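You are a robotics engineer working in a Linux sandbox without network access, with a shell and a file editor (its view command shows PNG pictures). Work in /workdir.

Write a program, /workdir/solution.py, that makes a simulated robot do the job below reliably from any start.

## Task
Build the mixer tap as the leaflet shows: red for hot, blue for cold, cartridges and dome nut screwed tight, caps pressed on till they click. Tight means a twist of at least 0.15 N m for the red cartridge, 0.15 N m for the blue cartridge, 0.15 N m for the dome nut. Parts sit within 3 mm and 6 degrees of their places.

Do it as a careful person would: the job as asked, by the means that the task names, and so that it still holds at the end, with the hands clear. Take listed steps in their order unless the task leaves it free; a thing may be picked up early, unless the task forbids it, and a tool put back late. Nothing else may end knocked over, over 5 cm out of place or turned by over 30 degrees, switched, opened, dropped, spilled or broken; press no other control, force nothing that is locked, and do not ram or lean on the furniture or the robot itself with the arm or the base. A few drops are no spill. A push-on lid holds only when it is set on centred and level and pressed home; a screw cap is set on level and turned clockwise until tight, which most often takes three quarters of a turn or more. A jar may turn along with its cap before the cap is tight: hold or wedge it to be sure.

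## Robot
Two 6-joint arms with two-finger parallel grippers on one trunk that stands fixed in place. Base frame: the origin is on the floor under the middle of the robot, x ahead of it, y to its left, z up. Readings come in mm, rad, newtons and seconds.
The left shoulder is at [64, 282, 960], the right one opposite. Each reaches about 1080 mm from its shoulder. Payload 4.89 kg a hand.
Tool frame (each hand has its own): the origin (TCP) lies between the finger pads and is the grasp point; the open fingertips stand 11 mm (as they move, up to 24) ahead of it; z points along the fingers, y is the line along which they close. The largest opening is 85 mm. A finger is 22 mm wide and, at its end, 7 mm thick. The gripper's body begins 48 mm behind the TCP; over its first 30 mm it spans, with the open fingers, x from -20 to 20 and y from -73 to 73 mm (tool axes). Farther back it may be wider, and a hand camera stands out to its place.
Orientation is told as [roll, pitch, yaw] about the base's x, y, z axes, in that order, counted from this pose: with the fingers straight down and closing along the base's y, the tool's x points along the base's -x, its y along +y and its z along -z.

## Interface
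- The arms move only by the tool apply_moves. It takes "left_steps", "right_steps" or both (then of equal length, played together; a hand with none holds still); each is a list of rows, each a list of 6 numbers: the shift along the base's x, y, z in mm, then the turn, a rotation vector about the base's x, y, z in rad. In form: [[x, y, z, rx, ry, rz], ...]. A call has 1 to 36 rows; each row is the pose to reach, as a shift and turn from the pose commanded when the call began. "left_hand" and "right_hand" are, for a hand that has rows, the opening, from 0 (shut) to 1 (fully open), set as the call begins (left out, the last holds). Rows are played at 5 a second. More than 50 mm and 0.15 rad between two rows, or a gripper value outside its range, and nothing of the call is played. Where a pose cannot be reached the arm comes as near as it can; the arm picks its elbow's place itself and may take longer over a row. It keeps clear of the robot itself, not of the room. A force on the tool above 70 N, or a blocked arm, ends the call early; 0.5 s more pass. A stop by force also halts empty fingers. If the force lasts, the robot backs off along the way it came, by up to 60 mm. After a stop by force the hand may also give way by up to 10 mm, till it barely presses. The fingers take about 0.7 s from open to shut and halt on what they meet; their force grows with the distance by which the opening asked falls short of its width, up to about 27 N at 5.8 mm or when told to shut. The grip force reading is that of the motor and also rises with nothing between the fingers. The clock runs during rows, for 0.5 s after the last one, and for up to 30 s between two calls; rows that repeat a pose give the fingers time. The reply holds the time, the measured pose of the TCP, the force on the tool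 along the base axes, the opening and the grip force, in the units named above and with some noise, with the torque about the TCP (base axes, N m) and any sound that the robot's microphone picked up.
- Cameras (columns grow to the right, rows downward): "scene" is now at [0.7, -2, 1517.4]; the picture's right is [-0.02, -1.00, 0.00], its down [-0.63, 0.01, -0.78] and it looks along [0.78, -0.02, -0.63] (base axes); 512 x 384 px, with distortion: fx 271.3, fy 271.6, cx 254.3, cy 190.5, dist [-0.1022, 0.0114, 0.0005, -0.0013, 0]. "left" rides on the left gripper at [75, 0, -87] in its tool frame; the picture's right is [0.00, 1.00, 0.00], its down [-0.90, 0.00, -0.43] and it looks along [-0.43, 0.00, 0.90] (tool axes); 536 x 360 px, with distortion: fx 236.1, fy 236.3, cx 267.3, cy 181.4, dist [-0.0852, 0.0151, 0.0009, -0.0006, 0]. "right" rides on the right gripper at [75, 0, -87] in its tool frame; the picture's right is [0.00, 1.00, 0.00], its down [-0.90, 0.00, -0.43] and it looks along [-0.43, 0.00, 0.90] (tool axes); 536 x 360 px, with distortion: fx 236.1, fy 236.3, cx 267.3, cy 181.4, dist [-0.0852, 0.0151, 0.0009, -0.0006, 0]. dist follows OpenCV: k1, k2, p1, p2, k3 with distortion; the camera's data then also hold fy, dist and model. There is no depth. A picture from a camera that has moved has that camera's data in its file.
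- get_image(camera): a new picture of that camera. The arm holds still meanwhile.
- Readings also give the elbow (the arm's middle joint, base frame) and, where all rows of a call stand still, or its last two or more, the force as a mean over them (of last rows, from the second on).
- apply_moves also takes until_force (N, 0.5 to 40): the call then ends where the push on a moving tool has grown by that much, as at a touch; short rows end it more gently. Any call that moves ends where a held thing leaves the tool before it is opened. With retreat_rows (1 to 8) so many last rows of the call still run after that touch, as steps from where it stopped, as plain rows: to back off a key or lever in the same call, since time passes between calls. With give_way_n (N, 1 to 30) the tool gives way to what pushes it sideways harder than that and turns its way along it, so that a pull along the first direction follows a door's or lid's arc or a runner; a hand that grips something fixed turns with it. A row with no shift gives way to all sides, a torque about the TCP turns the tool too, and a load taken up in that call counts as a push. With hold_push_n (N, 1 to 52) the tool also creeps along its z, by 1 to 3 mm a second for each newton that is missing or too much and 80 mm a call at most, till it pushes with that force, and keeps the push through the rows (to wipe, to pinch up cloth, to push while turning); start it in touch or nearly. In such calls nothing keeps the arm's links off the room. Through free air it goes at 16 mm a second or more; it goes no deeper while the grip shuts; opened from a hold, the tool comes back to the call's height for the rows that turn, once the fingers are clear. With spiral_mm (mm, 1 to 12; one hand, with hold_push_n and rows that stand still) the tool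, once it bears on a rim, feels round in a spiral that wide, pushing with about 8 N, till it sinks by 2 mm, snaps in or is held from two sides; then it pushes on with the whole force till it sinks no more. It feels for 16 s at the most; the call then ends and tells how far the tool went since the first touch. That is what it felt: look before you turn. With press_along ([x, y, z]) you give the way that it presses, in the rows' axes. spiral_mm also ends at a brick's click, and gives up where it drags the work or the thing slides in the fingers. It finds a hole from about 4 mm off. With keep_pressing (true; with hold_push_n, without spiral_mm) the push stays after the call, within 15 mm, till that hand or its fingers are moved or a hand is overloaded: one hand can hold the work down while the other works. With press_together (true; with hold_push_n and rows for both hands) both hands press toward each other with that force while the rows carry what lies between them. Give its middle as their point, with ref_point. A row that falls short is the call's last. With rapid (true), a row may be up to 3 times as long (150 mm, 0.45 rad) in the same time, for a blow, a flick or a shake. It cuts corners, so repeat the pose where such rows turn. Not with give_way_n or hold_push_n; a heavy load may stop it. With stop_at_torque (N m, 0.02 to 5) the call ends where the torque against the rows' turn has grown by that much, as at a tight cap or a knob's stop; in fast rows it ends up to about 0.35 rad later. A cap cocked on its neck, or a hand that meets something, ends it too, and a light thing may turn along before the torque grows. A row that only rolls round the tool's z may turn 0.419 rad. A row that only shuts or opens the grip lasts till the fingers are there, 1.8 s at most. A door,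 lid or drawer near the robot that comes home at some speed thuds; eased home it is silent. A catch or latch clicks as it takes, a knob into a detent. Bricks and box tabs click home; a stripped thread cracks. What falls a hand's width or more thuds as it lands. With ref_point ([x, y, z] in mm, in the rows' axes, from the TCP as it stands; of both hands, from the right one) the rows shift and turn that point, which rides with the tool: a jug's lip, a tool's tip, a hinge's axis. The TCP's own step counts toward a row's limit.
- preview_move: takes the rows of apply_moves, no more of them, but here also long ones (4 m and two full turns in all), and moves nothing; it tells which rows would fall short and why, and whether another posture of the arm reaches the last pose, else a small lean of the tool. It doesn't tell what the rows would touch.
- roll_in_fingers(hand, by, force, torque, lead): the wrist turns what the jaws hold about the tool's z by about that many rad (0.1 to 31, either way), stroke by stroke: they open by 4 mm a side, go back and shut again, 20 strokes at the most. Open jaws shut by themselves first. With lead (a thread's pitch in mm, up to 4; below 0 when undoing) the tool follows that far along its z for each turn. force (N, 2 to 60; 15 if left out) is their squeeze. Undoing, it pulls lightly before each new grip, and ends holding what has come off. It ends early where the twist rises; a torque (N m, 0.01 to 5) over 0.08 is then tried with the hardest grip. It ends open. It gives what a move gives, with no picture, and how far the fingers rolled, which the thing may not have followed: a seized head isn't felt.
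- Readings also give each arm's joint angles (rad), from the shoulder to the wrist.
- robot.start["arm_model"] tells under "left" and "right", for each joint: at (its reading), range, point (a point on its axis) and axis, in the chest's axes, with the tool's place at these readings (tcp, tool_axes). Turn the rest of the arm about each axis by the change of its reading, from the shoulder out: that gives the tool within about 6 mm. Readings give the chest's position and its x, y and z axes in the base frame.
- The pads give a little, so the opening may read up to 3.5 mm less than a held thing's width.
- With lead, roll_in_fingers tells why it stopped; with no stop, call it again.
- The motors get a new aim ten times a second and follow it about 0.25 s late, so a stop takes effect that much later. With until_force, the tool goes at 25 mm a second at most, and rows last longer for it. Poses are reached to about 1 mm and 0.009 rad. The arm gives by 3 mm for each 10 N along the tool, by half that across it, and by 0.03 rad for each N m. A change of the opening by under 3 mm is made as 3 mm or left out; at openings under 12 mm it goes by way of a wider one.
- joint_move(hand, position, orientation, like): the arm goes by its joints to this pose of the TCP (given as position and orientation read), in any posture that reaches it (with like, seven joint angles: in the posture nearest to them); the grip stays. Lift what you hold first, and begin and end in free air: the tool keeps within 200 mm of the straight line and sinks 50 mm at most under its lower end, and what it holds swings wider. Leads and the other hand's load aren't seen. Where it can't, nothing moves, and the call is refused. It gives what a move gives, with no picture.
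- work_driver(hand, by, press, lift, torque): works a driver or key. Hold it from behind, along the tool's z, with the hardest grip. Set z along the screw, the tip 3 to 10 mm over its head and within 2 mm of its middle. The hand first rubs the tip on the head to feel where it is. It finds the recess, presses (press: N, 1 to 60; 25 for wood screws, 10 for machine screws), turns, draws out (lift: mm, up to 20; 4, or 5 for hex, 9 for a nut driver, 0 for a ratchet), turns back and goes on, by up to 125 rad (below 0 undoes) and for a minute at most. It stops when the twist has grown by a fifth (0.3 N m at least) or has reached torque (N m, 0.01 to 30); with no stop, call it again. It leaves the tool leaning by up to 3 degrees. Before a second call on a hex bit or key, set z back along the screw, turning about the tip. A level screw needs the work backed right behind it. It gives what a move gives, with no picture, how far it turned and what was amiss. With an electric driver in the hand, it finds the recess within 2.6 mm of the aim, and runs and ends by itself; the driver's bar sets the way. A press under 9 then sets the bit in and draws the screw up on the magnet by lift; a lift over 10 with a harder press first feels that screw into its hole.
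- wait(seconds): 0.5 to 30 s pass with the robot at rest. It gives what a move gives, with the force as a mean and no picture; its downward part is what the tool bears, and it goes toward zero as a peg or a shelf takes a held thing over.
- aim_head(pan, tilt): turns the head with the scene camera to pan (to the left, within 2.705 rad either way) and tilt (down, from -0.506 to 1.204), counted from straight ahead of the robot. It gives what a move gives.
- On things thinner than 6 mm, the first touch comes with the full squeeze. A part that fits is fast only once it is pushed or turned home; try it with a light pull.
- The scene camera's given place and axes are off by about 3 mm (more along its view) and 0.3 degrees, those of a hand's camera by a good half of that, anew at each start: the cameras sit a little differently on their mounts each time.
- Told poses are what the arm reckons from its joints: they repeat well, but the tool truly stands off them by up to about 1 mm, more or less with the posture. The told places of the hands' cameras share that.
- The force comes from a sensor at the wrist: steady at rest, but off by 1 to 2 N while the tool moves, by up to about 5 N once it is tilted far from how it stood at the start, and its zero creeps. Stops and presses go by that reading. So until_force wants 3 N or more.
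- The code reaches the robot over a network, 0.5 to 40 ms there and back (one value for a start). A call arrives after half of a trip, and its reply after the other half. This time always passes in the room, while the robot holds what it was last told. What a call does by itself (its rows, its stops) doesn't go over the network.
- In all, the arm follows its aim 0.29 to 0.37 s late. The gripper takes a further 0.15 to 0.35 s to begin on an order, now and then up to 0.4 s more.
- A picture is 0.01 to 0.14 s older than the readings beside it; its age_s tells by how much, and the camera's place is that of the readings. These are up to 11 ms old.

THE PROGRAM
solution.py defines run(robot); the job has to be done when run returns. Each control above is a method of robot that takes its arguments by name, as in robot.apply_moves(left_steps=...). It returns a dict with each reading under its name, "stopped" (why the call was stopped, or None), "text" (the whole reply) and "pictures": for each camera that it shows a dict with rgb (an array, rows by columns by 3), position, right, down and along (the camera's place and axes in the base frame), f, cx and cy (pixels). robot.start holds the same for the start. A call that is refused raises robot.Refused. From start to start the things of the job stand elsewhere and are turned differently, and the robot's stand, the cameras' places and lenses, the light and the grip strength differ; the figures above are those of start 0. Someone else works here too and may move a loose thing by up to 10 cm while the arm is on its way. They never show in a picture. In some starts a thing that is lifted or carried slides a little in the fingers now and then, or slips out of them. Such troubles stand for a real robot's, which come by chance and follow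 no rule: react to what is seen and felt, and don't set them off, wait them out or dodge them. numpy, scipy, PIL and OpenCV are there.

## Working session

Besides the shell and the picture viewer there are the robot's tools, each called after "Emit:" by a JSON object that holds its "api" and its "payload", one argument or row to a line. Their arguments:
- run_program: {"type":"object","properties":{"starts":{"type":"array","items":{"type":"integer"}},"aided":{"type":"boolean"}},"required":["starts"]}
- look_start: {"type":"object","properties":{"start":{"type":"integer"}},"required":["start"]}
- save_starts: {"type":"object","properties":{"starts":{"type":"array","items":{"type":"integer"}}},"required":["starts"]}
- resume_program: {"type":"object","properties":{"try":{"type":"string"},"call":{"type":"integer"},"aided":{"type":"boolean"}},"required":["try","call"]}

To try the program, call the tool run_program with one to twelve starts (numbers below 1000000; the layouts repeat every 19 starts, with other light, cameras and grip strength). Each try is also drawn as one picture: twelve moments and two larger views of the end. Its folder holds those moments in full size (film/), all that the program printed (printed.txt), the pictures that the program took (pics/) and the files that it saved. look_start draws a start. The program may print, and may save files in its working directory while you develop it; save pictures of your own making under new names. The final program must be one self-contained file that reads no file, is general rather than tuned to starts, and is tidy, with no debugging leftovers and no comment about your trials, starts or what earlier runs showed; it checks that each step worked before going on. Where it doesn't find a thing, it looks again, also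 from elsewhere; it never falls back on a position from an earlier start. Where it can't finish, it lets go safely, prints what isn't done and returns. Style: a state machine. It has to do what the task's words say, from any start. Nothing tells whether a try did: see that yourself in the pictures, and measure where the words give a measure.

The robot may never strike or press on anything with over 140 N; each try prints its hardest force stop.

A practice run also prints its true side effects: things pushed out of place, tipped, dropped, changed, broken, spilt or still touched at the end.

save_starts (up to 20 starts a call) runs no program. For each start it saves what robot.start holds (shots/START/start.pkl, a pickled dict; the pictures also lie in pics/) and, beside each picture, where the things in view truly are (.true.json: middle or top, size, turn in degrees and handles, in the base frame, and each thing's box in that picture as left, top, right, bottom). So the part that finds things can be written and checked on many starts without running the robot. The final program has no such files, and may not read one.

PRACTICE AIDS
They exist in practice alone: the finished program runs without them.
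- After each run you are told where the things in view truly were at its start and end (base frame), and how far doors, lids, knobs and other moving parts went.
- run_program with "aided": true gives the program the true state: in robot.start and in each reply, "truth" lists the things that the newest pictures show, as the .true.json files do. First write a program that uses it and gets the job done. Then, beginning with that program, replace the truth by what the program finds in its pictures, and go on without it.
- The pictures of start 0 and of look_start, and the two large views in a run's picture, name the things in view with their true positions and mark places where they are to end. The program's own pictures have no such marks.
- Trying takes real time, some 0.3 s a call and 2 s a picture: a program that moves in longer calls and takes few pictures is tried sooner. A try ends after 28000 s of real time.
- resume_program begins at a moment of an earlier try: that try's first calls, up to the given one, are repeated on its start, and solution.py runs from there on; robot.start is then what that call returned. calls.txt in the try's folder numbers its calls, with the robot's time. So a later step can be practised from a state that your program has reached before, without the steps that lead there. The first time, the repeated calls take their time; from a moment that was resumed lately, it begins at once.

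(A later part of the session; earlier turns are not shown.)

Emit:
{"api": "run_program", "payload": {
  "starts": [31,33,38,39,40,41,42,43],
  "aided": true
}}

```text
start 31: the program ran to its end; ended at 4648 s after 2116 calls; force stops 0; side effects: mixer cover hot on the floor; picture: runs/024_start31/film.png
truly, at the start (base frame, mm): mixer body middle [720.0, -67.0, 912.0], turned -93.0 degrees; rubber seal middle [675.0, -245.0, 868.0], turned 180.0 degrees; chrome cover middle [695.0, 270.0, 878.0], turned 180.0 degrees; tap handle middle [785.0, 270.0, 875.0], turned 180.0 degrees; glide ring middle [735.0, -250.0, 874.0], turned 180.0 degrees; rubber seal middle [675.0, -300.0, 868.0], turned 180.0 degrees; chrome cover middle [695.0, 110.0, 878.0], turned 180.0 degrees; tap handle middle [785.0, 110.0, 875.0], turned 180.0 degrees; glide ring middle [735.0, -320.0, 874.0], turned 180.0 degrees; swivel spout middle [795.0, -349.0, 899.0], turned 180.0 degrees; red cartridge middle [785.0, 190.0, 897.0], turned 180.0 degrees; red handle cap middle [675.0, -415.0, 870.0], turned 180.0 degrees; blue cartridge middle [695.0, 190.0, 897.0], turned 180.0 degrees; blue handle cap middle [675.0, -360.0, 870.0], turned 180.0 degrees; dome nut middle [735.0, -390.0, 875.0], turned 180.0 degrees; kitchen scale tare button middle [664.0, 375.0, 879.0], slid to -0.0 (shut 0.0, open 2.0)
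truly, at the end (base frame, mm): mixer body middle [720.0, -67.0, 912.0], turned -93.0 degrees; chrome cover middle [82.0, -1624.0, 14.0], turned -94.0 degrees; tap handle middle [789.0, 267.0, 875.0], turned 178.0 degrees; glide ring middle [755.0, -69.0, 909.0], turned 122.0 degrees; chrome cover middle [758.0, 6.0, 924.0], turned -180.0 degrees; tap handle middle [785.0, 110.0, 875.0], turned 180.0 degrees; glide ring middle [750.0, -144.0, 925.0], turned -135.0 degrees; swivel spout middle [688.0, -65.0, 944.0], turned -93.0 degrees; red cartridge middle [759.0, 6.0, 936.0], turned -165.0 degrees; red handle cap middle [678.0, -410.0, 870.0], turned -175.0 degrees; blue cartridge middle [750.0, -144.0, 936.0], turned 167.0 degrees; dome nut middle [739.0, -383.0, 875.0], turned 97.0 degrees; kitchen scale middle [750.0, 430.0, 869.0], turned -90.0 degrees; teal tray middle [740.0, -330.0, 881.0], turned -90.0 degrees; potato middle [710.0, 640.0, 886.0], turned 180.0 degrees
truly, parts that move: kitchen scale tare button slides from 0 (shut) to 2 (open) mm: -0 at the start, -0 to -0 on the way, -0 at the end; kettle switch turns from 0 (shut) to 14 (open) degrees: 0 at the start, 0 to 0 on the way, 0 at the end; kettle lid turns from 0 (shut) to 82 (open) degrees: -0 at the start, -0 to -0 on the way, -0 at the end; top drawer slides from 0 (shut) to 515 (open) mm: -0 at the start, -0 to -0 on the way, -0 at the end

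start 33: the program ran to its end; ended at 1852 s after 837 calls; force stops 0; side effects: none; picture: runs/024_start33/film.png
truly, at the start (base frame, mm): mixer body middle [799.0, 34.0, 912.0], turned -92.0 degrees; rubber seal middle [725.0, -138.0, 868.0], turned 180.0 degrees; chrome cover middle [745.0, 370.0, 878.0], turned 180.0 degrees; tap handle middle [835.0, 370.0, 875.0], turned 180.0 degrees; glide ring middle [785.0, -143.0, 874.0], turned 180.0 degrees; rubber seal middle [724.0, -193.0, 868.0], turned 180.0 degrees; chrome cover middle [745.0, 210.0, 878.0], turned 180.0 degrees; tap handle middle [835.0, 210.0, 875.0], turned 180.0 degrees; glide ring middle [784.0, -213.0, 874.0], turned 180.0 degrees; swivel spout middle [844.0, -243.0, 899.0], turned 180.0 degrees; red cartridge middle [835.0, 290.0, 897.0], turned 180.0 degrees; red handle cap middle [724.0, -308.0, 870.0], turned 180.0 degrees; blue cartridge middle [745.0, 290.0, 897.0], turned 180.0 degrees; blue handle cap middle [724.0, -253.0, 870.0], turned 180.0 degrees; dome nut middle [784.0, -283.0, 875.0], turned 180.0 degrees; teal tray middle [789.0, -223.0, 881.0], turned -90.0 degrees
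truly, at the end (base frame, mm): mixer body middle [798.0, 35.0, 912.0], turned -92.0 degrees; chrome cover middle [836.0, 109.0, 924.0], turned 139.0 degrees; tap handle middle [836.0, 109.0, 949.0], turned 178.0 degrees; glide ring middle [834.0, 33.0, 909.0], turned -141.0 degrees; chrome cover middle [830.0, -40.0, 924.0], turned 6.0 degrees; tap handle middle [830.0, -41.0, 949.0], turned 177.0 degrees; glide ring middle [833.0, 33.0, 950.0], turned 173.0 degrees; swivel spout middle [767.0, 36.0, 944.0], turned -92.0 degrees; red handle cap middle [836.0, 108.0, 967.0], turned -148.0 degrees; blue handle cap middle [830.0, -41.0, 967.0], turned -160.0 degrees; dome nut middle [833.0, 33.0, 964.0], turned -158.0 degrees; kitchen scale middle [800.0, 530.0, 869.0], turned -90.0 degrees; green tray middle [790.0, 290.0, 866.0], turned -90.0 degrees
truly, parts that move: kitchen scale tare button slides from 0 (shut) to 2 (open) mm: -0 at the start, -0 to -0 on the way, -0 at the end; kettle switch turns from 0 (shut) to 14 (open) degrees: 0 at the start, 0 to 0 on the way, 0 at the end; top drawer slides from 0 (shut) to 515 (open) mm: -0 at the start, -0 to -0 on the way, -0 at the end

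start 38: the program ran to its end; ended at 1479 s after 673 calls; force stops 0; side effects: none; picture: runs/024_start38/film.png
truly, at the start (base frame, mm): mixer body middle [787.0, -81.0, 912.0], turned -3.0 degrees; rubber seal middle [724.0, -235.0, 868.0], turned 180.0 degrees; chrome cover middle [745.0, 270.0, 878.0], turned 180.0 degrees; tap handle middle [835.0, 270.0, 875.0], turned 180.0 degrees; glide ring middle [784.0, -240.0, 874.0], turned 180.0 degrees; rubber seal middle [723.0, -290.0, 868.0], turned 180.0 degrees; chrome cover middle [745.0, 110.0, 878.0], turned 180.0 degrees; tap handle middle [835.0, 110.0, 875.0], turned 180.0 degrees; glide ring middle [783.0, -310.0, 874.0], turned 180.0 degrees; swivel spout middle [843.0, -339.0, 899.0], turned 180.0 degrees; red cartridge middle [835.0, 190.0, 897.0], turned 180.0 degrees; red handle cap middle [723.0, -405.0, 870.0], turned 180.0 degrees; blue cartridge middle [745.0, 190.0, 897.0], turned 180.0 degrees; blue handle cap middle [723.0, -350.0, 870.0], turned 180.0 degrees; dome nut middle [783.0, -380.0, 875.0], turned 180.0 degrees; teal tray middle [788.0, -320.0, 881.0], turned -90.0 degrees
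truly, at the end (base frame, mm): mixer body middle [787.0, -81.0, 912.0], turned -3.0 degrees; tap handle middle [714.0, -43.0, 949.0], turned 132.0 degrees; glide ring middle [788.0, -46.0, 950.0], turned 141.0 degrees; chrome cover middle [713.0, -41.0, 924.0], turned 170.0 degrees; tap handle middle [864.0, -50.0, 949.0], turned 140.0 degrees; glide ring middle [789.0, -46.0, 909.0], turned -151.0 degrees; swivel spout middle [786.0, -113.0, 944.0], turned -3.0 degrees; red handle cap middle [714.0, -42.0, 967.0], turned -85.0 degrees; dome nut middle [789.0, -46.0, 964.0], turned -133.0 degrees; kitchen scale middle [800.0, 430.0, 869.0], turned -90.0 degrees; teal tray middle [788.0, -320.0, 881.0], turned -90.0 degrees; potato middle [760.0, 640.0, 886.0], turned 180.0 degrees
truly, parts that move: kitchen scale tare button slides from 0 (shut) to 2 (open) mm: -0 at the start, -0 to -0 on the way, -0 at the end

start 39: the program ran to its end; ended at 3941 s after 1875 calls; force stops 0; side effects: none; picture: runs/024_start39/film.png
truly, at the start (base frame, mm): mixer body middle [756.0, -18.0, 912.0], turned -95.0 degrees; rubber seal middle [675.0, -195.0, 868.0], turned 180.0 degrees; chrome cover middle [695.0, 320.0, 878.0], turned 180.0 degrees; tap handle middle [785.0, 320.0, 875.0], turned 180.0 degrees; glide ring middle [735.0, -200.0, 874.0], turned 180.0 degrees; rubber seal middle [675.0, -250.0, 868.0], turned 180.0 degrees; chrome cover middle [695.0, 160.0, 878.0], turned 180.0 degrees; tap handle middle [785.0, 160.0, 875.0], turned 180.0 degrees; glide ring middle [735.0, -270.0, 874.0], turned 180.0 degrees; swivel spout middle [795.0, -299.0, 899.0], turned 180.0 degrees; red cartridge middle [785.0, 240.0, 897.0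], turned 180.0 degrees; red handle cap middle [675.0, -365.0, 870.0], turned 180.0 degrees; blue cartridge middle [695.0, 240.0, 897.0], turned 180.0 degrees; blue handle cap middle [675.0, -310.0, 870.0], turned 180.0 degrees; dome nut middle [735.0, -340.0, 875.0], turned 180.0 degrees; kitchen scale tare button middle [664.0, 425.0, 879.0], slid to -0.0 (shut 0.0, open 2.0)
truly, at the end (base frame, mm): mixer body middle [756.0, -18.0, 912.0], turned -96.0 degrees; chrome cover middle [784.0, -97.0, 924.0], turned 140.0 degrees; tap handle middle [784.0, -96.0, 949.0], turned -141.0 degrees; glide ring middle [790.0, -22.0, 950.0], turned 173.0 degrees; chrome cover middle [799.0, 52.0, 924.0], turned 157.0 degrees; tap handle middle [798.0, 53.0, 949.0], turned 176.0 degrees; glide ring middle [792.0, -21.0, 909.0], turned -130.0 degrees; swivel spout middle [725.0, -15.0, 944.0], turned -96.0 degrees; red handle cap middle [798.0, 53.0, 967.0], turned 27.0 degrees; blue handle cap middle [783.0, -96.0, 967.0], turned -170.0 degrees; dome nut middle [851.0, 47.0, 879.0], turned -118.0 degrees; kitchen scale middle [750.0, 480.0, 869.0], turned -90.0 degrees; teal tray middle [740.0, -280.0, 881.0], turned -90.0 degrees; green tray middle [740.0, 239.0, 866.0], turned -90.0 degrees; potato middle [710.0, 690.0, 886.0], turned 180.0 degrees
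truly, parts that move: kitchen scale tare button slides from 0 (shut) to 2 (open) mm: -0 at the start, -0 to -0 on the way, -0 at the end

start 40: the program ran to its end; ended at 4320 s after 2056 calls; force stops 0; side effects: none; picture: runs/024_start40/film.png
truly, at the start (base frame, mm): mixer body middle [676.0, -74.0, 912.0], turned -175.0 degrees; rubber seal middle [616.0, -236.0, 868.0], turned 179.0 degrees; chrome cover middle [637.0, 281.0, 878.0], turned -180.0 degrees; tap handle middle [727.0, 282.0, 875.0], turned -180.0 degrees; glide ring middle [675.0, -243.0, 874.0], turned 179.0 degrees; rubber seal middle [614.0, -291.0, 868.0], turned 179.0 degrees; chrome cover middle [638.0, 121.0, 878.0], turned -180.0 degrees; tap handle middle [728.0, 122.0, 875.0], turned -180.0 degrees; glide ring middle [674.0, -313.0, 874.0], turned 179.0 degrees; swivel spout middle [733.0, -343.0, 899.0], turned 179.0 degrees; red cartridge middle [727.0, 202.0, 897.0], turned -180.0 degrees; red handle cap middle [611.0, -406.0, 870.0], turned 179.0 degrees; blue cartridge middle [637.0, 201.0, 897.0], turned -180.0 degrees; blue handle cap middle [613.0, -351.0, 870.0], turned 179.0 degrees; dome nut middle [672.0, -383.0, 875.0], turned 179.0 degrees; teal tray middle [678.0, -323.0, 881.0], turned -91.0 degrees
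truly, at the end (base frame, mm): mixer body middle [676.0, -74.0, 912.0], turned -175.0 degrees; chrome cover middle [754.0, -103.0, 924.0], turned 150.0 degrees; tap handle middle [604.0, -116.0, 949.0], turned 140.0 degrees; glide ring middle [679.0, -109.0, 909.0], turned 101.0 degrees; chrome cover middle [605.0, -115.0, 924.0], turned -115.0 degrees; tap handle middle [754.0, -103.0, 949.0], turned 137.0 degrees; glide ring middle [679.0, -109.0, 950.0], turned -101.0 degrees; swivel spout middle [674.0, -43.0, 944.0], turned -175.0 degrees; red handle cap middle [754.0, -103.0, 967.0], turned -154.0 degrees; blue handle cap middle [604.0, -115.0, 967.0], turned -146.0 degrees; dome nut middle [793.0, -182.0, 876.0], turned -55.0 degrees; kitchen scale tare button middle [614.0, 375.0, 879.0], slid to -0.0 (shut 0.0, open 2.0); kitchen scale middle [700.0, 430.0, 869.0], turned -90.0 degrees; teal tray middle [678.0, -323.0, 881.0], turned -91.0 degrees; potato middle [660.0, 640.0, 886.0], turned 180.0 degrees; green tray middle [682.0, 201.0, 866.0], turned -89.0 degrees
truly, parts that move: kitchen scale tare button slides from 0 (shut) to 2 (open) mm: -0 at the start, -0 to -0 on the way, -0 at the end; top drawer slides from 0 (shut) to 515 (open) mm: -0 at the start, -0 to -0 on the way, -0 at the end

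start 41: the program ran to its end; ended at 1824 s after 808 calls; force stops 0; side effects: none; picture: runs/024_start41/film.png
truly, at the start (base frame, mm): mixer body middle [756.0, 77.0, 912.0], turned -88.0 degrees; rubber seal middle [673.0, -98.0, 868.0], turned 178.0 degrees; chrome cover middle [688.0, 411.0, 878.0], turned -179.0 degrees; tap handle middle [778.0, 413.0, 875.0], turned -179.0 degrees; glide ring middle [733.0, -106.0, 874.0], turned 178.0 degrees; rubber seal middle [671.0, -153.0, 868.0], turned 178.0 degrees; chrome cover middle [692.0, 251.0, 878.0], turned -179.0 degrees; tap handle middle [782.0, 253.0, 875.0], turned -179.0 degrees; glide ring middle [730.0, -176.0, 874.0], turned 178.0 degrees; swivel spout middle [789.0, -207.0, 899.0], turned 178.0 degrees; red cartridge middle [780.0, 333.0, 897.0], turned -179.0 degrees; red handle cap middle [666.0, -268.0, 870.0], turned 178.0 degrees; blue cartridge middle [690.0, 331.0, 897.0], turned -179.0 degrees; blue handle cap middle [668.0, -213.0, 870.0], turned 178.0 degrees; dome nut middle [727.0, -246.0, 875.0], turned 178.0 degrees; kitchen scale tare button middle [664.0, 525.0, 879.0], slid to -0.0 (shut 0.0, open 2.0)
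truly, at the end (base frame, mm): mixer body middle [756.0, 78.0, 912.0], turned -88.0 degrees; chrome cover middle [794.0, 5.0, 924.0], turned 137.0 degrees; tap handle middle [794.0, 5.0, 949.0], turned -178.0 degrees; glide ring middle [792.0, 79.0, 909.0], turned 117.0 degrees; chrome cover middle [789.0, 155.0, 924.0], turned 151.0 degrees; tap handle middle [789.0, 155.0, 949.0], turned -178.0 degrees; glide ring middle [791.0, 80.0, 950.0], turned 169.0 degrees; swivel spout middle [725.0, 78.0, 944.0], turned -89.0 degrees; red handle cap middle [789.0, 154.0, 967.0], turned -147.0 degrees; blue handle cap middle [794.0, 4.0, 967.0], turned -152.0 degrees; dome nut middle [791.0, 79.0, 964.0], turned 128.0 degrees; green tray middle [735.0, 332.0, 866.0], turned -89.0 degrees; kitchen scale middle [750.0, 580.0, 869.0], turned -90.0 degrees
truly, parts that move: kitchen scale tare button slides from 0 (shut) to 2 (open) mm: -0 at the start, -0 to -0 on the way, -0 at the end

start 42: the program ran to its end; ended at 3133 s after 1509 calls; force stops 0; side effects: none; picture: runs/024_start42/film.png
truly, at the start (base frame, mm): mixer body middle [751.0, -114.0, 912.0], turned -92.0 degrees; rubber seal middle [670.0, -309.0, 868.0], turned 178.0 degrees; chrome cover middle [695.0, 220.0, 878.0], turned 180.0 degrees; tap handle middle [785.0, 220.0, 875.0], turned 180.0 degrees; glide ring middle [730.0, -316.0, 874.0], turned 178.0 degrees; rubber seal middle [668.0, -364.0, 868.0], turned 178.0 degrees; chrome cover middle [695.0, 60.0, 878.0], turned 180.0 degrees; tap handle middle [785.0, 60.0, 875.0], turned 180.0 degrees; glide ring middle [728.0, -386.0, 874.0], turned 178.0 degrees; swivel spout middle [787.0, -417.0, 899.0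], turned 178.0 degrees; red cartridge middle [785.0, 140.0, 897.0], turned 180.0 degrees; red handle cap middle [665.0, -479.0, 870.0], turned 178.0 degrees; blue cartridge middle [695.0, 140.0, 897.0], turned 180.0 degrees; blue handle cap middle [666.0, -424.0, 870.0], turned 178.0 degrees; dome nut middle [725.0, -456.0, 875.0], turned 178.0 degrees; kitchen scale tare button middle [664.0, 325.0, 879.0], slid to -0.0 (shut 0.0, open 2.0)
truly, at the end (base frame, mm): mixer body middle [751.0, -114.0, 912.0], turned -92.0 degrees; chrome cover middle [788.0, -41.0, 924.0], turned 164.0 degrees; tap handle middle [784.0, -190.0, 949.0], turned 105.0 degrees; glide ring middle [786.0, -115.0, 950.0], turned 125.0 degrees; chrome cover middle [784.0, -189.0, 924.0], turned 166.0 degrees; tap handle middle [788.0, -39.0, 949.0], turned 135.0 degrees; glide ring middle [787.0, -115.0, 909.0], turned -115.0 degrees; swivel spout middle [719.0, -112.0, 944.0], turned -92.0 degrees; red handle cap middle [788.0, -40.0, 967.0], turned -145.0 degrees; dome nut middle [848.0, -37.0, 871.0], turned 45.0 degrees; kitchen scale tare button middle [664.0, 325.0, 879.0], slid to -0.0 (shut 0.0, open 2.0); teal tray middle [732.0, -396.0, 881.0], turned -92.0 degrees; potato middle [710.0, 590.0, 886.0], turned 180.0 degrees; kitchen scale middle [750.0, 380.0, 869.0], turned -90.0 degrees
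truly, parts that move: kitchen scale tare button slides from 0 (shut) to 2 (open) mm: -0 at the start, -0 to -0 on the way, -0 at the end; kettle switch turns from 0 (shut) to 14 (open) degrees: 0 at the start, 0 to 0 on the way, 0 at the end; kettle lid turns from 0 (shut) to 82 (open) degrees: -0 at the start, -0 to -0 on the way, -0 at the end; top drawer slides from 0 (shut) to 515 (open) mm: -0 at the start, -0 to -0 on the way, -0 at the end

start 43: the program ran to its end; ended at 1573 s after 710 calls; force stops 0; side effects: none; picture: runs/024_start43/film.png
truly, at the start (base frame, mm): mixer body middle [722.0, -67.0, 912.0], turned -88.0 degrees; rubber seal middle [666.0, -258.0, 868.0], turned -179.0 degrees; chrome cover middle [695.0, 270.0, 878.0], turned 180.0 degrees; tap handle middle [785.0, 270.0, 875.0], turned 180.0 degrees; glide ring middle [727.0, -262.0, 874.0], turned -179.0 degrees; rubber seal middle [667.0, -313.0, 868.0], turned -179.0 degrees; chrome cover middle [695.0, 110.0, 878.0], turned 180.0 degrees; tap handle middle [785.0, 110.0, 875.0], turned 180.0 degrees; glide ring middle [728.0, -332.0, 874.0], turned -179.0 degrees; swivel spout middle [788.0, -360.0, 899.0], turned -179.0 degrees; red cartridge middle [785.0, 190.0, 897.0], turned 180.0 degrees; red handle cap middle [669.0, -428.0, 870.0], turned -179.0 degrees; blue cartridge middle [695.0, 190.0, 897.0], turned 180.0 degrees; blue handle cap middle [668.0, -373.0, 870.0], turned -179.0 degrees; dome nut middle [729.0, -402.0, 875.0], turned -179.0 degrees; teal tray middle [733.0, -342.0, 881.0], turned -89.0 degrees
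truly, at the end (base frame, mm): mixer body middle [722.0, -67.0, 912.0], turned -88.0 degrees; chrome cover middle [761.0, -140.0, 924.0], turned 140.0 degrees; tap handle middle [755.0, 9.0, 949.0], turned 137.0 degrees; glide ring middle [758.0, -66.0, 909.0], turned -131.0 degrees; chrome cover middle [754.0, 9.0, 924.0], turned -180.0 degrees; tap handle middle [760.0, -141.0, 949.0], turned -133.0 degrees; glide ring middle [758.0, -66.0, 950.0], turned -148.0 degrees; swivel spout middle [691.0, -68.0, 944.0], turned -88.0 degrees; red cartridge middle [754.0, 9.0, 936.0], turned -163.0 degrees; red handle cap middle [754.0, 9.0, 967.0], turned -146.0 degrees; dome nut middle [757.0, -66.0, 964.0], turned -137.0 degrees; kitchen scale middle [750.0, 430.0, 869.0], turned -90.0 degrees; teal tray middle [733.0, -342.0, 881.0], turned -89.0 degrees; potato middle [710.0, 640.0, 886.0], turned 180.0 degrees
truly, parts that move: kitchen scale tare button slides from 0 (shut) to 2 (open) mm: -0 at the start, -0 to -0 on the way, -0 at the end; kettle switch turns from 0 (shut) to 14 (open) degrees: 0 at the start, 0 to 0 on the way, 0 at the end; top drawer slides from 0 (shut) to 515 (open) mm: -0 at the start, -0 to -0 on the way, -0 at the end
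```

```bash
cd /workdir && ls && rm -rf src_v4 && cp -r src src_v4 && wc -l src/*.py && cat build.sh && cat rl.py && cat hook_real.py
```

```text
__pycache__
ba.py
ba2.py
build.sh
chk.py
core.py
cstat.py
dr.py
ds.py
exp_head.py
fits.pkl
fits_far.pkl
fits_near.pkl
geo.py
h.py
hk.py
hook_drop.py
hook_real.py
hook_rec.py
hook_spout.py
ld.py
lg.py
lib0.py
lk.py
mos.py
pics
pj.py
plan19.py
reach.py
rect.py
rims.py
rl.py
runs
shots
slides.py
solution.py
src
src_v1
src_v2
src_v3
start0
sub.py
sum.py
t_bore.py
t_close.py
t_coarse.py
t_drops.py
t_fine.py
t_fit.py
t_hand.py
t_look.py
t_mask.py
t_parts.py
t_right.py
t_sites.py
t_tune.py
tr8.py
  276 src/a_model.py
  180 src/b_arm.py
  184 src/c_see.py
  146 src/d_plan.py
  229 src/e_parts.py
  244 src/e_tumbled.py
  678 src/f_job.py
   68 src/z_dev.py
 2005 total
#!/bin/bash
# build.sh final | dev [FIRST] [hookfile]
cd /workdir/src
if [ "$1" = final ]; then cat [a-y]_*.py > ../solution.py
else (cat [a-y]_*.py; echo "CALL0 = 0; FIRST = ${2:-0}"; cat z_dev.py; [ -n "$3" ] && cat ../$3) > ../solution.py; fi
python -m py_compile ../solution.py
import sys,glob,re
for f in sorted(glob.glob(f'/workdir/runs/{sys.argv[1]}*/log.txt')):
    print('-----',f.split('/')[-2]); last=''
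    for l in open(f):
        l=l.rstrip()
        if l.startswith('== hunt'): print('  H',end='')
        elif l.startswith('== search'): print('  S',end='')
        elif l.startswith('== stand_up'): print('  UP')
        elif l.startswith('   look'): print('   ',l[8:])
        elif l.startswith('#') and 'does not stand free' not in l: print(l)
def hook(job):
    """the real job, in which parts are let slip at a random moment of their carrying"""
    import random
    rnd = random.Random(SEED + int(abs(job.robot.start['left_position'][0] * 1000 + job.robot.start['right_position'][1] * 77)))
    OUT = SUM['drops'] = []
    PLAN = {s: [rnd.uniform(0, 1) for _ in range(n)] for s, n in (DROPS(rnd) if callable(DROPS) else DROPS).items()}
    play0, take0, hunt0, inspect0, advance0 = Arm.play, Job.take, Job.hunt, Job.inspect, Job.advance
    FUSE = {}
    def take(self, hold):
        take0(self, hold); FUSE.clear()
        if self.grasp.for_tap and PLAN.get(self.done):
            u = PLAN[self.done].pop()
            # lift, rise, travel, descent
            for share, (state, nth) in ((0.08, ('grip', 0)), (0.25, ('carry', 0)), (0.37, ('carry', 1)), (0.3, ('lower', 0))):
                if u < share: FUSE.update(state=state, nth=nth, f=u / share); break
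                u -= share
    def play(self, rows, opening=None, **options):
        if FUSE and job.hold is not None and CUR['state'] == FUSE['state'] and len(rows) > 2:
            FUSE['nth'] -= 1
            if FUSE['nth'] < 0:
                k = min(int(FUSE['f'] * len(rows)), len(rows) - 2); what = dict(FUSE); FUSE.clear()
                rest = rows[k:k + 2]
                if k:
                    play0(self, rows[:k], opening, **options); base = rows[k - 1]
                    rest = [np.r_[r[:3] - base[:3], (Rotation.from_rotvec(r[3:]) * Rotation.from_rotvec(base[3:]).inv()).as_rotvec()] for r in rest]
                OUT.append(dict(step=job.done, name=job.kind.name, at=job.foot.round().tolist())); print(f"   DROP {job.kind.name} in {what['state']} at {(job.foot - job.target).round()} z{job.foot[2]:.0f}")
                slow = [rest[0] * 0.5, rest[0]] if what['state'] == 'carry' else [rest[0] * 0.1] * 2
                with suppress(Slipped): play0(self, slow, job.kind.width + 7)
                raise Slipped("it was let slip")
        return play0(self, rows, opening, **options)
    def skip(self):
        print('   FAILED', self.kind.name)
        self.free_hand(); self.rise(); self.placed = False
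        if self.done == 13: return advance0(self)
        self.done += 1; self.begin_step()
        return State.CHOOSE
    def advance(self):
        if self.setbacks:
            self.robot.get_image(camera=self.arm.side)
            T = [t for t in self.robot.truth or [] if t['name'] == self.kind.name]; seat = self.body.point(self.step.place, self.step.seat + self.kind.height / 2 + 860)
            t = min(T, key=lambda t: math.dist(t['centre'], seat), default=None)
            print('   DONE', self.kind.name, self.setbacks, t and ((t['centre'] - seat).round().tolist(), t['tilt']))
        return advance0(self)
    def inspect(self):
        leads = list(self.leads); n0 = len(PICS); room = self.room()
        r = inspect0(self)
        if len(PICS) > n0:
            lead = next(l for l in leads if self.tries(l) < 2 * MOST_TRIES and all(math.dist(l, old) > 8 or old is l for old in self.mistaken))
            f = self.fallen; c = f.middle + f.axis * (self.kind.height / 2 - SHAPES[self.kind].middle)
            T = [t for i in range(n0, len(PICS)) for t in PICS[i]['truth'] or [] if t['name'] == self.kind.name]
            t = min(T, key=lambda t: math.dist(np.array(t['centre']) - 860 * UP, c), default=None)
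            msg = f"   look {self.kind.name} {c.round()} s{f.score:.2f} lean {math.degrees(math.acos(f.axis[2])):.0f} n{len(PICS) - n0}" + (f" | err {math.dist(np.array(t['centre']) - 860 * UP, c):.1f} tilt {t['tilt']}" if t else '')
            LOG.append(msg)
            SUM.setdefault('looks', []).append(dict(step=self.done, name=self.kind.name, lead=list(lead), pics=[n0, len(PICS)], cols=np.array(room.columns).tolist(), msg=msg))
        return r
    def hunt(self):
        if len(self.hunted) >= HUNTS: self.hunted += self.unhunted()
        n0 = len(PICS); spot = next(iter(self.unhunted()), None)
        r = hunt0(self)
        if len(PICS) > n0:
            SUM.setdefault('hunts', []).append(dict(step=self.done, name=self.kind.name, spot=list(spot), pics=[n0, len(PICS)], cols=np.array(self.room().columns).tolist()))
            LOG.append(f"   leads {np.round(self.leads).tolist()}")
        return r
    Arm.play, Job.take, Job.give_up, Job.hunt, Job.inspect, Job.advance = play, take, skip, hunt, inspect, advance
    global print
    print = lambda *a: LOG.append('# ' + ' '.join(map(str, a)))
```

```bash
cd /workdir && cat src/a_model.py src/b_arm.py
```

```text
"""Assembles a mixer tap with two arms.

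Lengths are in mm and angles in rad. x and y are those of the base frame; heights count from the worktop.
"""
import math
from collections import namedtuple
from contextlib import suppress
from dataclasses import dataclass, replace
from enum import Enum, auto
from functools import cache
from itertools import islice, product

import cv2
import numpy as np
from scipy import ndimage
from scipy.optimize import least_squares
from scipy.spatial.transform import Rotation

# ---------------------------------------------------------------- the tap

TRAY_FLOOR, TRAY_RIM, RIM_WIDTH = 4.0, 12.0, 4.0
TRAY_LENGTH, TRAY_DEPTH = 250.0, 205.0
LEAFLET_FOOT, LEAFLET_DOUBT = 116.0, 10.0    # the leaflet stands so far behind the trays' middle, or this much more
LEAFLET_LEAN = 0.55
PLATE_TOP = 12.0
PLATE_LENGTH, PLATE_DEPTH, PLATE_MIDDLE = 210.0, 150.0, 34.5
DOT_HEIGHT = 12.4
DOT_SIZE = 22.0
DOT_TO_AXIS = 53.1
HOT, POST, COLD = -75.0, 0.0, 75.0
THREAD_LEAD = 1.5 / (2 * math.pi)
TUBE_RADIUS, TUBE_SLOPE = 8.5, 0.52


@dataclass(frozen=True, eq=False)
class Kind:
    """A sort of part. Its heights count from its foot."""
    name: str
    width: float            # between the fingers
    grip: float             # height of the fingertips
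    columns: tuple          # the room it takes, as (offset along its heading, radius, top)
    gauge: tuple            # when it is home, fingers that open this wide meet something at this height
    rest: float = TRAY_FLOOR
    stand: tuple = ()       # the columns of what it rests on in its tray
    slack: float = 16.0     # by how much the fingers open wider to come round it
    faces: int = 0          # ways round in which it can be gripped; 0 for any
    squeeze: float = 0.0    # the opening asked for to hold it
    short: float = 0.0      # how far above its seat the hand stops, to let go, screw or press
    thin: bool = False
    threaded: bool = False

    @property
    def height(self):
        return max(top for offset, _, top in self.columns if offset == 0)

    @property
    def opening(self):
        return self.width + self.slack


SEAL = Kind("rubber seal", 19, 2.5, ((0, 10, 8),), (0, 16), squeeze=16, short=13.5, thin=True)
RED_CARTRIDGE = Kind("red cartridge", 26, 10.0, ((0, 15, 19), (0, 11, 29), (0, 4, 65)), (14, 29),
                     stand=((0, 15, 6),), faces=6, short=5, threaded=True)
BLUE_CARTRIDGE = replace(RED_CARTRIDGE, name="blue cartridge")
COVER = Kind("chrome cover", 44, 8.0, ((0, 22, 28),), (15, 28))
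HANDLE = Kind("tap handle", 46, 5.0, ((0, 23, 22),), (15, 22), faces=8)
RED_CAP = Kind("red handle cap", 19, 3.5, ((0, 10, 13),), (0, 13), short=1.5, thin=True)
BLUE_CAP = replace(RED_CAP, name="blue handle cap")
RING = Kind("glide ring", 35, -1.0, ((0, 18, 5),), (26, 5), rest=12, stand=((0, 14, 3),), short=1, thin=True)
SPOUT = Kind("swivel spout", 35, 27.0, ((0, 18, 36), *((d, 10, min(70, 15 + d / 2)) for d in range(25, 150, 12))),
             (26, 36), stand=((0, 10, 32), (85, 12, 38)), slack=10, faces=2)
NUT = Kind("dome nut", 33, 4.0, ((0, 17, 22),), (0, 22), short=10, threaded=True)
CAPS = (RED_CAP, BLUE_CAP)

# One step of the leaflet: where along the body the part goes, and its foot's height at first touch and when home.
Step = namedtuple("Step", "kind place mouth seat")
LEAFLET = (
    Step(SEAL, HOT, 50, 34), Step(SEAL, COLD, 50, 34),
    Step(RED_CARTRIDGE, HOT, 50, 43.5), Step(BLUE_CARTRIDGE, COLD, 50, 43.5),
    Step(COVER, HOT, 108, 50), Step(COVER, COLD, 108, 50),
    Step(HANDLE, HOT, 108, 78), Step(HANDLE, COLD, 108, 78),
    Step(RED_CAP, HOT, 108, 101), Step(BLUE_CAP, COLD, 108, 101),
    Step(RING, POST, 105, 46), Step(SPOUT, POST, 105, 51), Step(RING, POST, 105, 87),
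    Step(NUT, POST, 105, 92),
)
BODY_COLUMNS = ((HOT, 25, 50), (COLD, 25, 50), (-40, 18, 30), (40, 18, 30),
                (POST, 18, 46), (POST, 10, 92), (POST, 4, 105))

# ---------------------------------------------------------------- geometry

UP = np.array([0.0, 0.0, 1.0])


def wrap(angle, period=2 * math.pi):
    return (angle + period / 2) % period - period / 2


def heading(angle):
    return np.array([math.cos(angle), math.sin(angle), 0.0])


def at_height(point, height):
    return np.array([point[0], point[1], height], float)


def apart(a, b):
    return math.hypot(a[0] - b[0], a[1] - b[1])


@dataclass(eq=False)
class Part:
    kind: Kind
    foot: np.ndarray
    yaw: float = 0.0
    score: float = 0.0

    def columns(self, shape=None):
        return [(*(self.foot + offset * heading(self.yaw))[:2], radius, self.foot[2] + top)
                for offset, radius, top in (self.kind.columns if shape is None else shape)]


class Slab(namedtuple("Slab", "at yaw length depth")):
    """A tray or the body's plate; at is the middle of the face that things rest on."""

    def inset(self, points):
        """How far inside the outline some points lie."""
        return np.minimum(self.length / 2 - abs((points - self.at) @ heading(self.yaw)),
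                          self.depth / 2 - abs((points - self.at) @ heading(self.yaw + math.pi / 2)))

    def outline(self, inset):
        along, across = (self.length / 2 - inset) * heading(self.yaw), (self.depth / 2 - inset) * heading(self.yaw + math.pi / 2)
        shares = np.linspace(-1, 1, 60)[:, None]
        return at_height(self.at, TRAY_RIM) + np.vstack([side * one + shares * other for side in (-1, 1)
                                                         for one, other in ((along, across), (across, along))])


class Body(namedtuple("Body", "x y yaw")):
    """The middle post's place, and the way from the hot side to the cold side."""

    def point(self, along, height, front=0.0):
        return at_height(self, height) + along * heading(self.yaw) + front * heading(self.front)

    @property
    def front(self):
        return self.yaw - math.pi / 2

    @property
    def plate(self):
        return Slab(self.point(POST, PLATE_TOP, PLATE_MIDDLE), self.yaw, PLATE_LENGTH, PLATE_DEPTH)

    def dots(self):
        return np.array([self.point(side, DOT_HEIGHT, DOT_TO_AXIS) for side in (HOT, COLD)])

    def columns(self):
        return [(*self.point(along, 0)[:2], radius, top) for along, radius, top in BODY_COLUMNS]


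class Room(namedtuple("Room", "columns plate trays back")):
    """What is in the hand's way: upright columns (x, y, radius, top), the plate, the trays and the leaflet at back."""

    def only(self, keep):
        return self._replace(columns=[column for column in self.columns if keep(column)])

    def gap(self, points):
        """The least gap between some points and the columns."""
        x, y, radius, top = np.reshape(self.columns, (-1, 4)).T
        beside = np.hypot(points[:, :1] - x, points[:, 1:2] - y) - radius
        return np.maximum(beside, points[:, 2:] - top).min(initial=math.inf)

    def ground(self, points, margin=0.0):
        """The height of the ground under some points, with its raised edges widened by a margin."""
        heights = np.where(self.plate.inset(points) > -margin, PLATE_TOP, 0.0)
        for tray in self.trays:
            inset = tray.inset(points)
            heights = np.maximum(heights, np.select([inset > RIM_WIDTH + margin, inset > -margin], [TRAY_FLOOR, TRAY_RIM]))
        return heights

    def skyline(self, points):
        """The height of the ground or of what stands on it, under some points."""
        heights = self.ground(points)
        for x, y, radius, top in self.columns:
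            heights = np.maximum(heights, top * (np.hypot(points[..., 0] - x, points[..., 1] - y) < radius))
        return heights

    def holds(self, points, margin):
        """Whether some points lie on the stretch of worktop that the job takes up, and this far from the leaflet."""
        sides = [slab.at[1] for slab in (self.plate, *self.trays)]
        return ((points[..., 0] < self.back + LEAFLET_DOUBT - margin) & (points[..., 0] > self.back - LEAFLET_FOOT - TRAY_DEPTH / 2 - 25)
                & (abs(points[..., 1] - (max(sides) + min(sides)) / 2) < (np.ptp(sides) + TRAY_LENGTH) / 2))

    def admits(self, points):
        return (points[:, 2] > np.maximum(self.ground(points, 2.0), (points[:, 0] - self.back) / LEAFLET_LEAN)).all()


class Pose(namedtuple("Pose", "at yaw tilt")):
    """A tool pose. The fingers close along a level line and lean by tilt towards the heading yaw."""

    @property
    def axes(self):
        c, s, ct, st = math.cos(self.yaw), math.sin(self.yaw), math.cos(self.tilt), math.sin(self.tilt)
        return np.array([[-c * ct, -s, c * st], [-s * ct, c, s * st], [-st, 0.0, -ct]])

    def carries(self, points):
        """Where points, given in the tool's axes, are."""
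        return self.at + points @ self.axes.T

    def raised(self, by):
        return self._replace(at=self.at + by * UP)

    def level_with(self, height):
        return self._replace(at=at_height(self.at, height))


def holding(foot, hold, yaw, tilt):
    """The pose that brings the point hold, given in the tool's axes, to foot."""
    return Pose(foot - Pose(None, yaw, tilt).axes @ hold, yaw, tilt)

# ---------------------------------------------------------------- the hand's shape


FINGER_HALF_WIDTH = 11.0
CAMERA_AT = np.array([75.0, 0.0, -87.0])
CAMERA_AXES = np.array([[0.0, 1.0, 0.0], [-0.903, 0.0, -0.43], [-0.43, 0.0, 0.903]]).T


def tip_length(opening):
    """How far the fingertips stand ahead of the TCP."""
    return math.sqrt(57.15 ** 2 - (opening / 2 - 4.9) ** 2) - 33.0


def tip_edge(opening, tilt):
    """The middle of the fingertips' lowest edge, in the tool's axes."""
    return np.array([FINGER_HALF_WIDTH * np.sign(tilt), 0.0, tip_length(opening)])


def finger_points(opening):
    inner, tip = opening / 2, tip_length(opening)
    knuckle = max(inner + 30, 62)
    outline = ((11, inner, 0), (11, inner + 7, 0), (11, inner + 7, 10), (11, inner + 7, 20), (11, inner + 8, 30),
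               (15, inner + 18, 40), (18, inner + 30, 50), (20, (inner + 30 + knuckle) / 2, 62), (20, knuckle, 75))
    return np.array([(across * x, side * y, tip - back) for x, y, back in outline
                     for side in (-1, 1) for across in (-1, -0.5, 0, 0.5, 1)])


def hand_points(opening):
    """Points on the outside of the fingers, the gripper's body, the wrist and the camera, in the tool's axes."""
    palm = [(x, y, -48) for x in (-20, 0, 20) for y in range(-40, 41, 10)]
    wrist = [radius * heading(a) - back * UP for a in np.arange(0, 2 * math.pi, 0.4)
             for radius, back in ((40, 78), (42, 110), (45, 150), (50, 190), (60, 240))]
    camera = [CAMERA_AT + (x, y, z) for x in (-20, -10, 0, 10, 20) for y in (-20, -10, 0, 10, 20) for z in (16, -20)]
    return np.vstack([finger_points(opening), palm, wrist, camera])


@cache
def closing_points(width, slack):
    """Points of the hand as it comes round a part, and of the fingers when they have closed on it."""
    return np.vstack([hand_points(width + slack), finger_points(width)])


def hand_pieces(opening):
    """Convex pieces that cover the hand in its own camera's picture."""
    inner, tip = opening / 2 - 1, tip_length(opening) + 1
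    finger = ((inner, tip), (inner + 9, tip), (inner + 15, tip - 32), (inner, tip - 32))
    link = ((inner, tip - 30), (inner + 25, tip - 32), (56, -58), (max(inner - 10, 0), -58))
    palm = ((0, -52), (40, -52), (40, -70), (0, -70))
    return [np.array([(x, side * y, z) for y, z in outline for x in (-12, 12)])
            for outline in (finger, link, palm) for side in (-1, 1)]


def nominal_hold(kind, tilt, raised=math.inf):
    """Where a part's foot, raised so far above the ground, lies in the tool's axes when it is gripped as it should be."""
    lean = math.sin(tilt)
    across = (0.0 if kind is SPOUT else 14.0 if kind.thin else -6.0) * lean
    corner = max(kind.grip - 3.0 * abs(lean), 0.7 - raised)
    under_tips = kind.grip if kind is SPOUT else corner + FINGER_HALF_WIDTH * abs(lean) - across * lean
    return np.array([across, 0.0, tip_length(kind.width)]) - under_tips * Pose(None, 0.0, tilt).axes[2]

# ---------------------------------------------------------------- moving an arm


ROLL_LIMIT = 2.95
SPARE_REACH = 5.0
USUAL_WORKTOP = 860.0
STILL = np.zeros(6)


class Trouble(Exception):
    """Something kept a state from doing its work."""


class Slipped(Trouble):
    """What the fingers held has left them."""


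class Arm:
    def __init__(self, robot, side):
        self.robot, self.side = robot, side
        self.sign = 1.0 if side == "left" else -1.0
        self.reading = robot.start
        self.worktop = USUAL_WORKTOP
        self.mount, self.gains = np.zeros(6), np.ones(3)
        self.calibrated = self.parked = self.snapped = False
        self.aim_at, self.aim_axes, self.samples = self.position, self.axes, 0

    def set_worktop(self, height):
        self.aim_at = self.aim_at + (self.worktop - height) * UP
        self.worktop = height

    @property
    def position(self):
        return np.array(self.reading[self.side + "_position"], float) - self.worktop * UP

    @property
    def axes(self):
        return Rotation.from_euler("xyz", self.reading[self.side + "_orientation"]).as_matrix() * (-1, 1, -1)

    @property
    def pose(self):
        axes = self.axes
        return Pose(self.position, math.atan2(-axes[0, 1], axes[1, 1]), math.atan2(-axes[2, 0], -axes[2, 2]))

    @property
    def opening(self):
        return self.reading[self.side + "_grip_width"]

    @property
    def force(self):
        return np.array(self.reading[self.side + "_ft_force"], float)

    def twist_about(self, point):
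        """The torque on the tool about the upright line through a point."""
        return self.reading[self.side + "_wrist_torque"][2] + np.cross(self.position - point, self.force)[2] / 1000

    def posture(self, pose):
        """The reach to spare, the wrist's roll and the arm's bearing at a pose."""
        axes = pose.axes
        x, y, z = pose.at - 242.0 * axes[:, 2] - (60.0, 420.0 * self.sign, 960.0 - self.worktop)
        bearing = math.atan2(y, x) + math.asin(134.0 * self.sign / max(math.hypot(x, y), 140.0))
        c, s = math.cos(bearing), math.sin(bearing)
        link = np.array([-axes[2, 2] * c, -axes[2, 2] * s, axes[0, 2] * c + axes[1, 2] * s])
        link /= math.sqrt(link @ link)
        spare = 816.5 - math.hypot((x - 100 * link[0]) * c + (y - 100 * link[1]) * s, z - 100 * link[2])
        return spare, math.atan2(-link @ axes[:, 1], -link @ axes[:, 0]), bearing

    def reaches(self, *poses):
        return all(spare >= SPARE_REACH and abs(roll) <= ROLL_LIMIT for spare, roll, _ in map(self.posture, poses))

    def unwound(self, pose):
        """The pose's yaw, counted so that the way between two such yaws stays within the wrist's range."""
        _, roll, bearing = self.posture(pose)
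        return bearing + roll + wrap(pose.yaw - bearing - roll)

    def drawn_in(self, pose):
        """The pose, brought nearer to the shoulder as far as the reach demands."""
        for _ in range(4):
            spare, _, bearing = self.posture(pose)
            if spare < SPARE_REACH - 1:
                pose = pose._replace(at=pose.at + (spare - SPARE_REACH + 1) * heading(bearing))
        return pose

    def play(self, rows, opening=None, **options):
        """Plays rows, and tells whether they were stopped."""
        if opening is not None:
            options[self.side + "_hand"] = min(opening / 85.0, 1.0)
        self.reading = self.robot.apply_moves(**{self.side + "_steps": [list(map(float, r)) for r in rows]}, **options)
        self.parked = False
        self.snapped = self.snapped or "snap" in self.reading["text"]
        stopped = self.reading["stopped"] or ""
        if stopped or "hold_push_n" in options:
            self.aim_at, self.aim_axes, self.samples = self.position, self.axes, 0
        else:
            self.aim_at = self.aim_at + rows[-1][:3]
            self.aim_axes = Rotation.from_rotvec(rows[-1][3:]).as_matrix() @ self.aim_axes
        if "left the tool" in stopped:
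            raise Slipped("it slipped out of the fingers")
        return bool(stopped)

    def settle(self):
        """Takes a reading in free air into the belief of where the present command puts the tool."""
        self.samples = min(self.samples + 1, 5)
        self.aim_at = self.aim_at + (self.position - self.aim_at) / self.samples
        error = Rotation.from_matrix(self.axes @ self.aim_axes.T).as_rotvec()
        self.aim_axes = Rotation.from_rotvec(error / self.samples).as_matrix() @ self.aim_axes

    def follow(self, path, stride=45.0, turn=0.14, **options):
        """Goes along a finely drawn path of poses, and tells whether it was stopped."""
        places = np.array([pose.at for pose in path])
        axes = np.array([pose.axes for pose in path])
        done = 0
        while done < len(path):
            turns = Rotation.from_matrix(axes[done:] @ self.aim_axes.T).as_rotvec()
            shifts = np.hstack([places[done:] - self.aim_at, turns])
            rows, last = [], STILL
            for row, ahead in zip(shifts, [*shifts[1:], None]):
                done += 1
                if (ahead is None or np.linalg.norm((ahead - last)[:3]) > stride
                        or np.linalg.norm((ahead - last)[3:]) > turn):
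                    rows.append(row)
                    last = row
                    if len(rows) == 35 or np.linalg.norm(row[3:]) > 2.9:
                        break
            if self.play(rows + rows[-1:] * (done == len(path)), **options):
                return True
        return False

    def go(self, *goals, **options):
        """Goes straight from goal to goal, and tells whether it was stopped."""
        path, start = [], self.pose._replace(at=self.aim_at)
        for goal in goals:
            yaws = self.unwound(start), self.unwound(goal)
            count = int(np.linalg.norm(goal.at - start.at) * 4 / options.get("stride", 12)
                        + 40 * (abs(yaws[1] - yaws[0]) + abs(goal.tilt - start.tilt))) + 1
            path += [self.drawn_in(Pose(start.at + share * (goal.at - start.at), yaws[0] + share * (yaws[1] - yaws[0]),
                                        start.tilt + share * (goal.tilt - start.tilt)))
                     for share in np.arange(1, count + 1) / count]
            start = goal
        return self.follow(path, **options)

    def travel(self, *goals, **options):
        """Goes through what should be free air."""
        for _ in range(2):
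            if self.go(*goals, **options):
                break
            self.settle()
            if np.linalg.norm(self.position - self.drawn_in(goals[-1]).at) < 4:
                return
            goals, self.samples = goals[-1:], 0
            self.settle()
        raise Trouble(f"the {self.side} hand did not get where it was sent")

    def feel(self, goal, stride, force):
        """Goes gently to a goal, and tells whether it met something on the way."""
        return self.go(goal, stride=stride, until_force=force)

    def feel_round(self):
        """Bears down and feels in a small spiral for the way in."""
        free = self.force[2]
        self.play([STILL] * 4, hold_push_n=10, spiral_mm=4, press_along=[0, 0, -1])
        if self.force[2] - free > 3:
            self.play([np.r_[0.5 * (self.force[2] - free) * UP, 0, 0, 0]])
            self.aim_at = self.position

    def set_fingers(self, opening):
        """Opens or shuts the fingers. A soft part may be reported as lost while they close on it."""
        for rows in (1, 4, 4):
            with suppress(Slipped):
                return self.play([STILL] * rows, opening)

    def park(self):
        if not self.parked:
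            rest = Pose(np.array([450.0, 420.0 * self.sign, 260.0]), 0.0, 0.0)
            self.travel(self.pose.level_with(max(self.position[2], 190.0)), rest)
            self.parked = True

    def look(self):
        return View(self.robot.get_image(camera=self.side)["pictures"][self.side], self.worktop, self.mount, self.gains)
```

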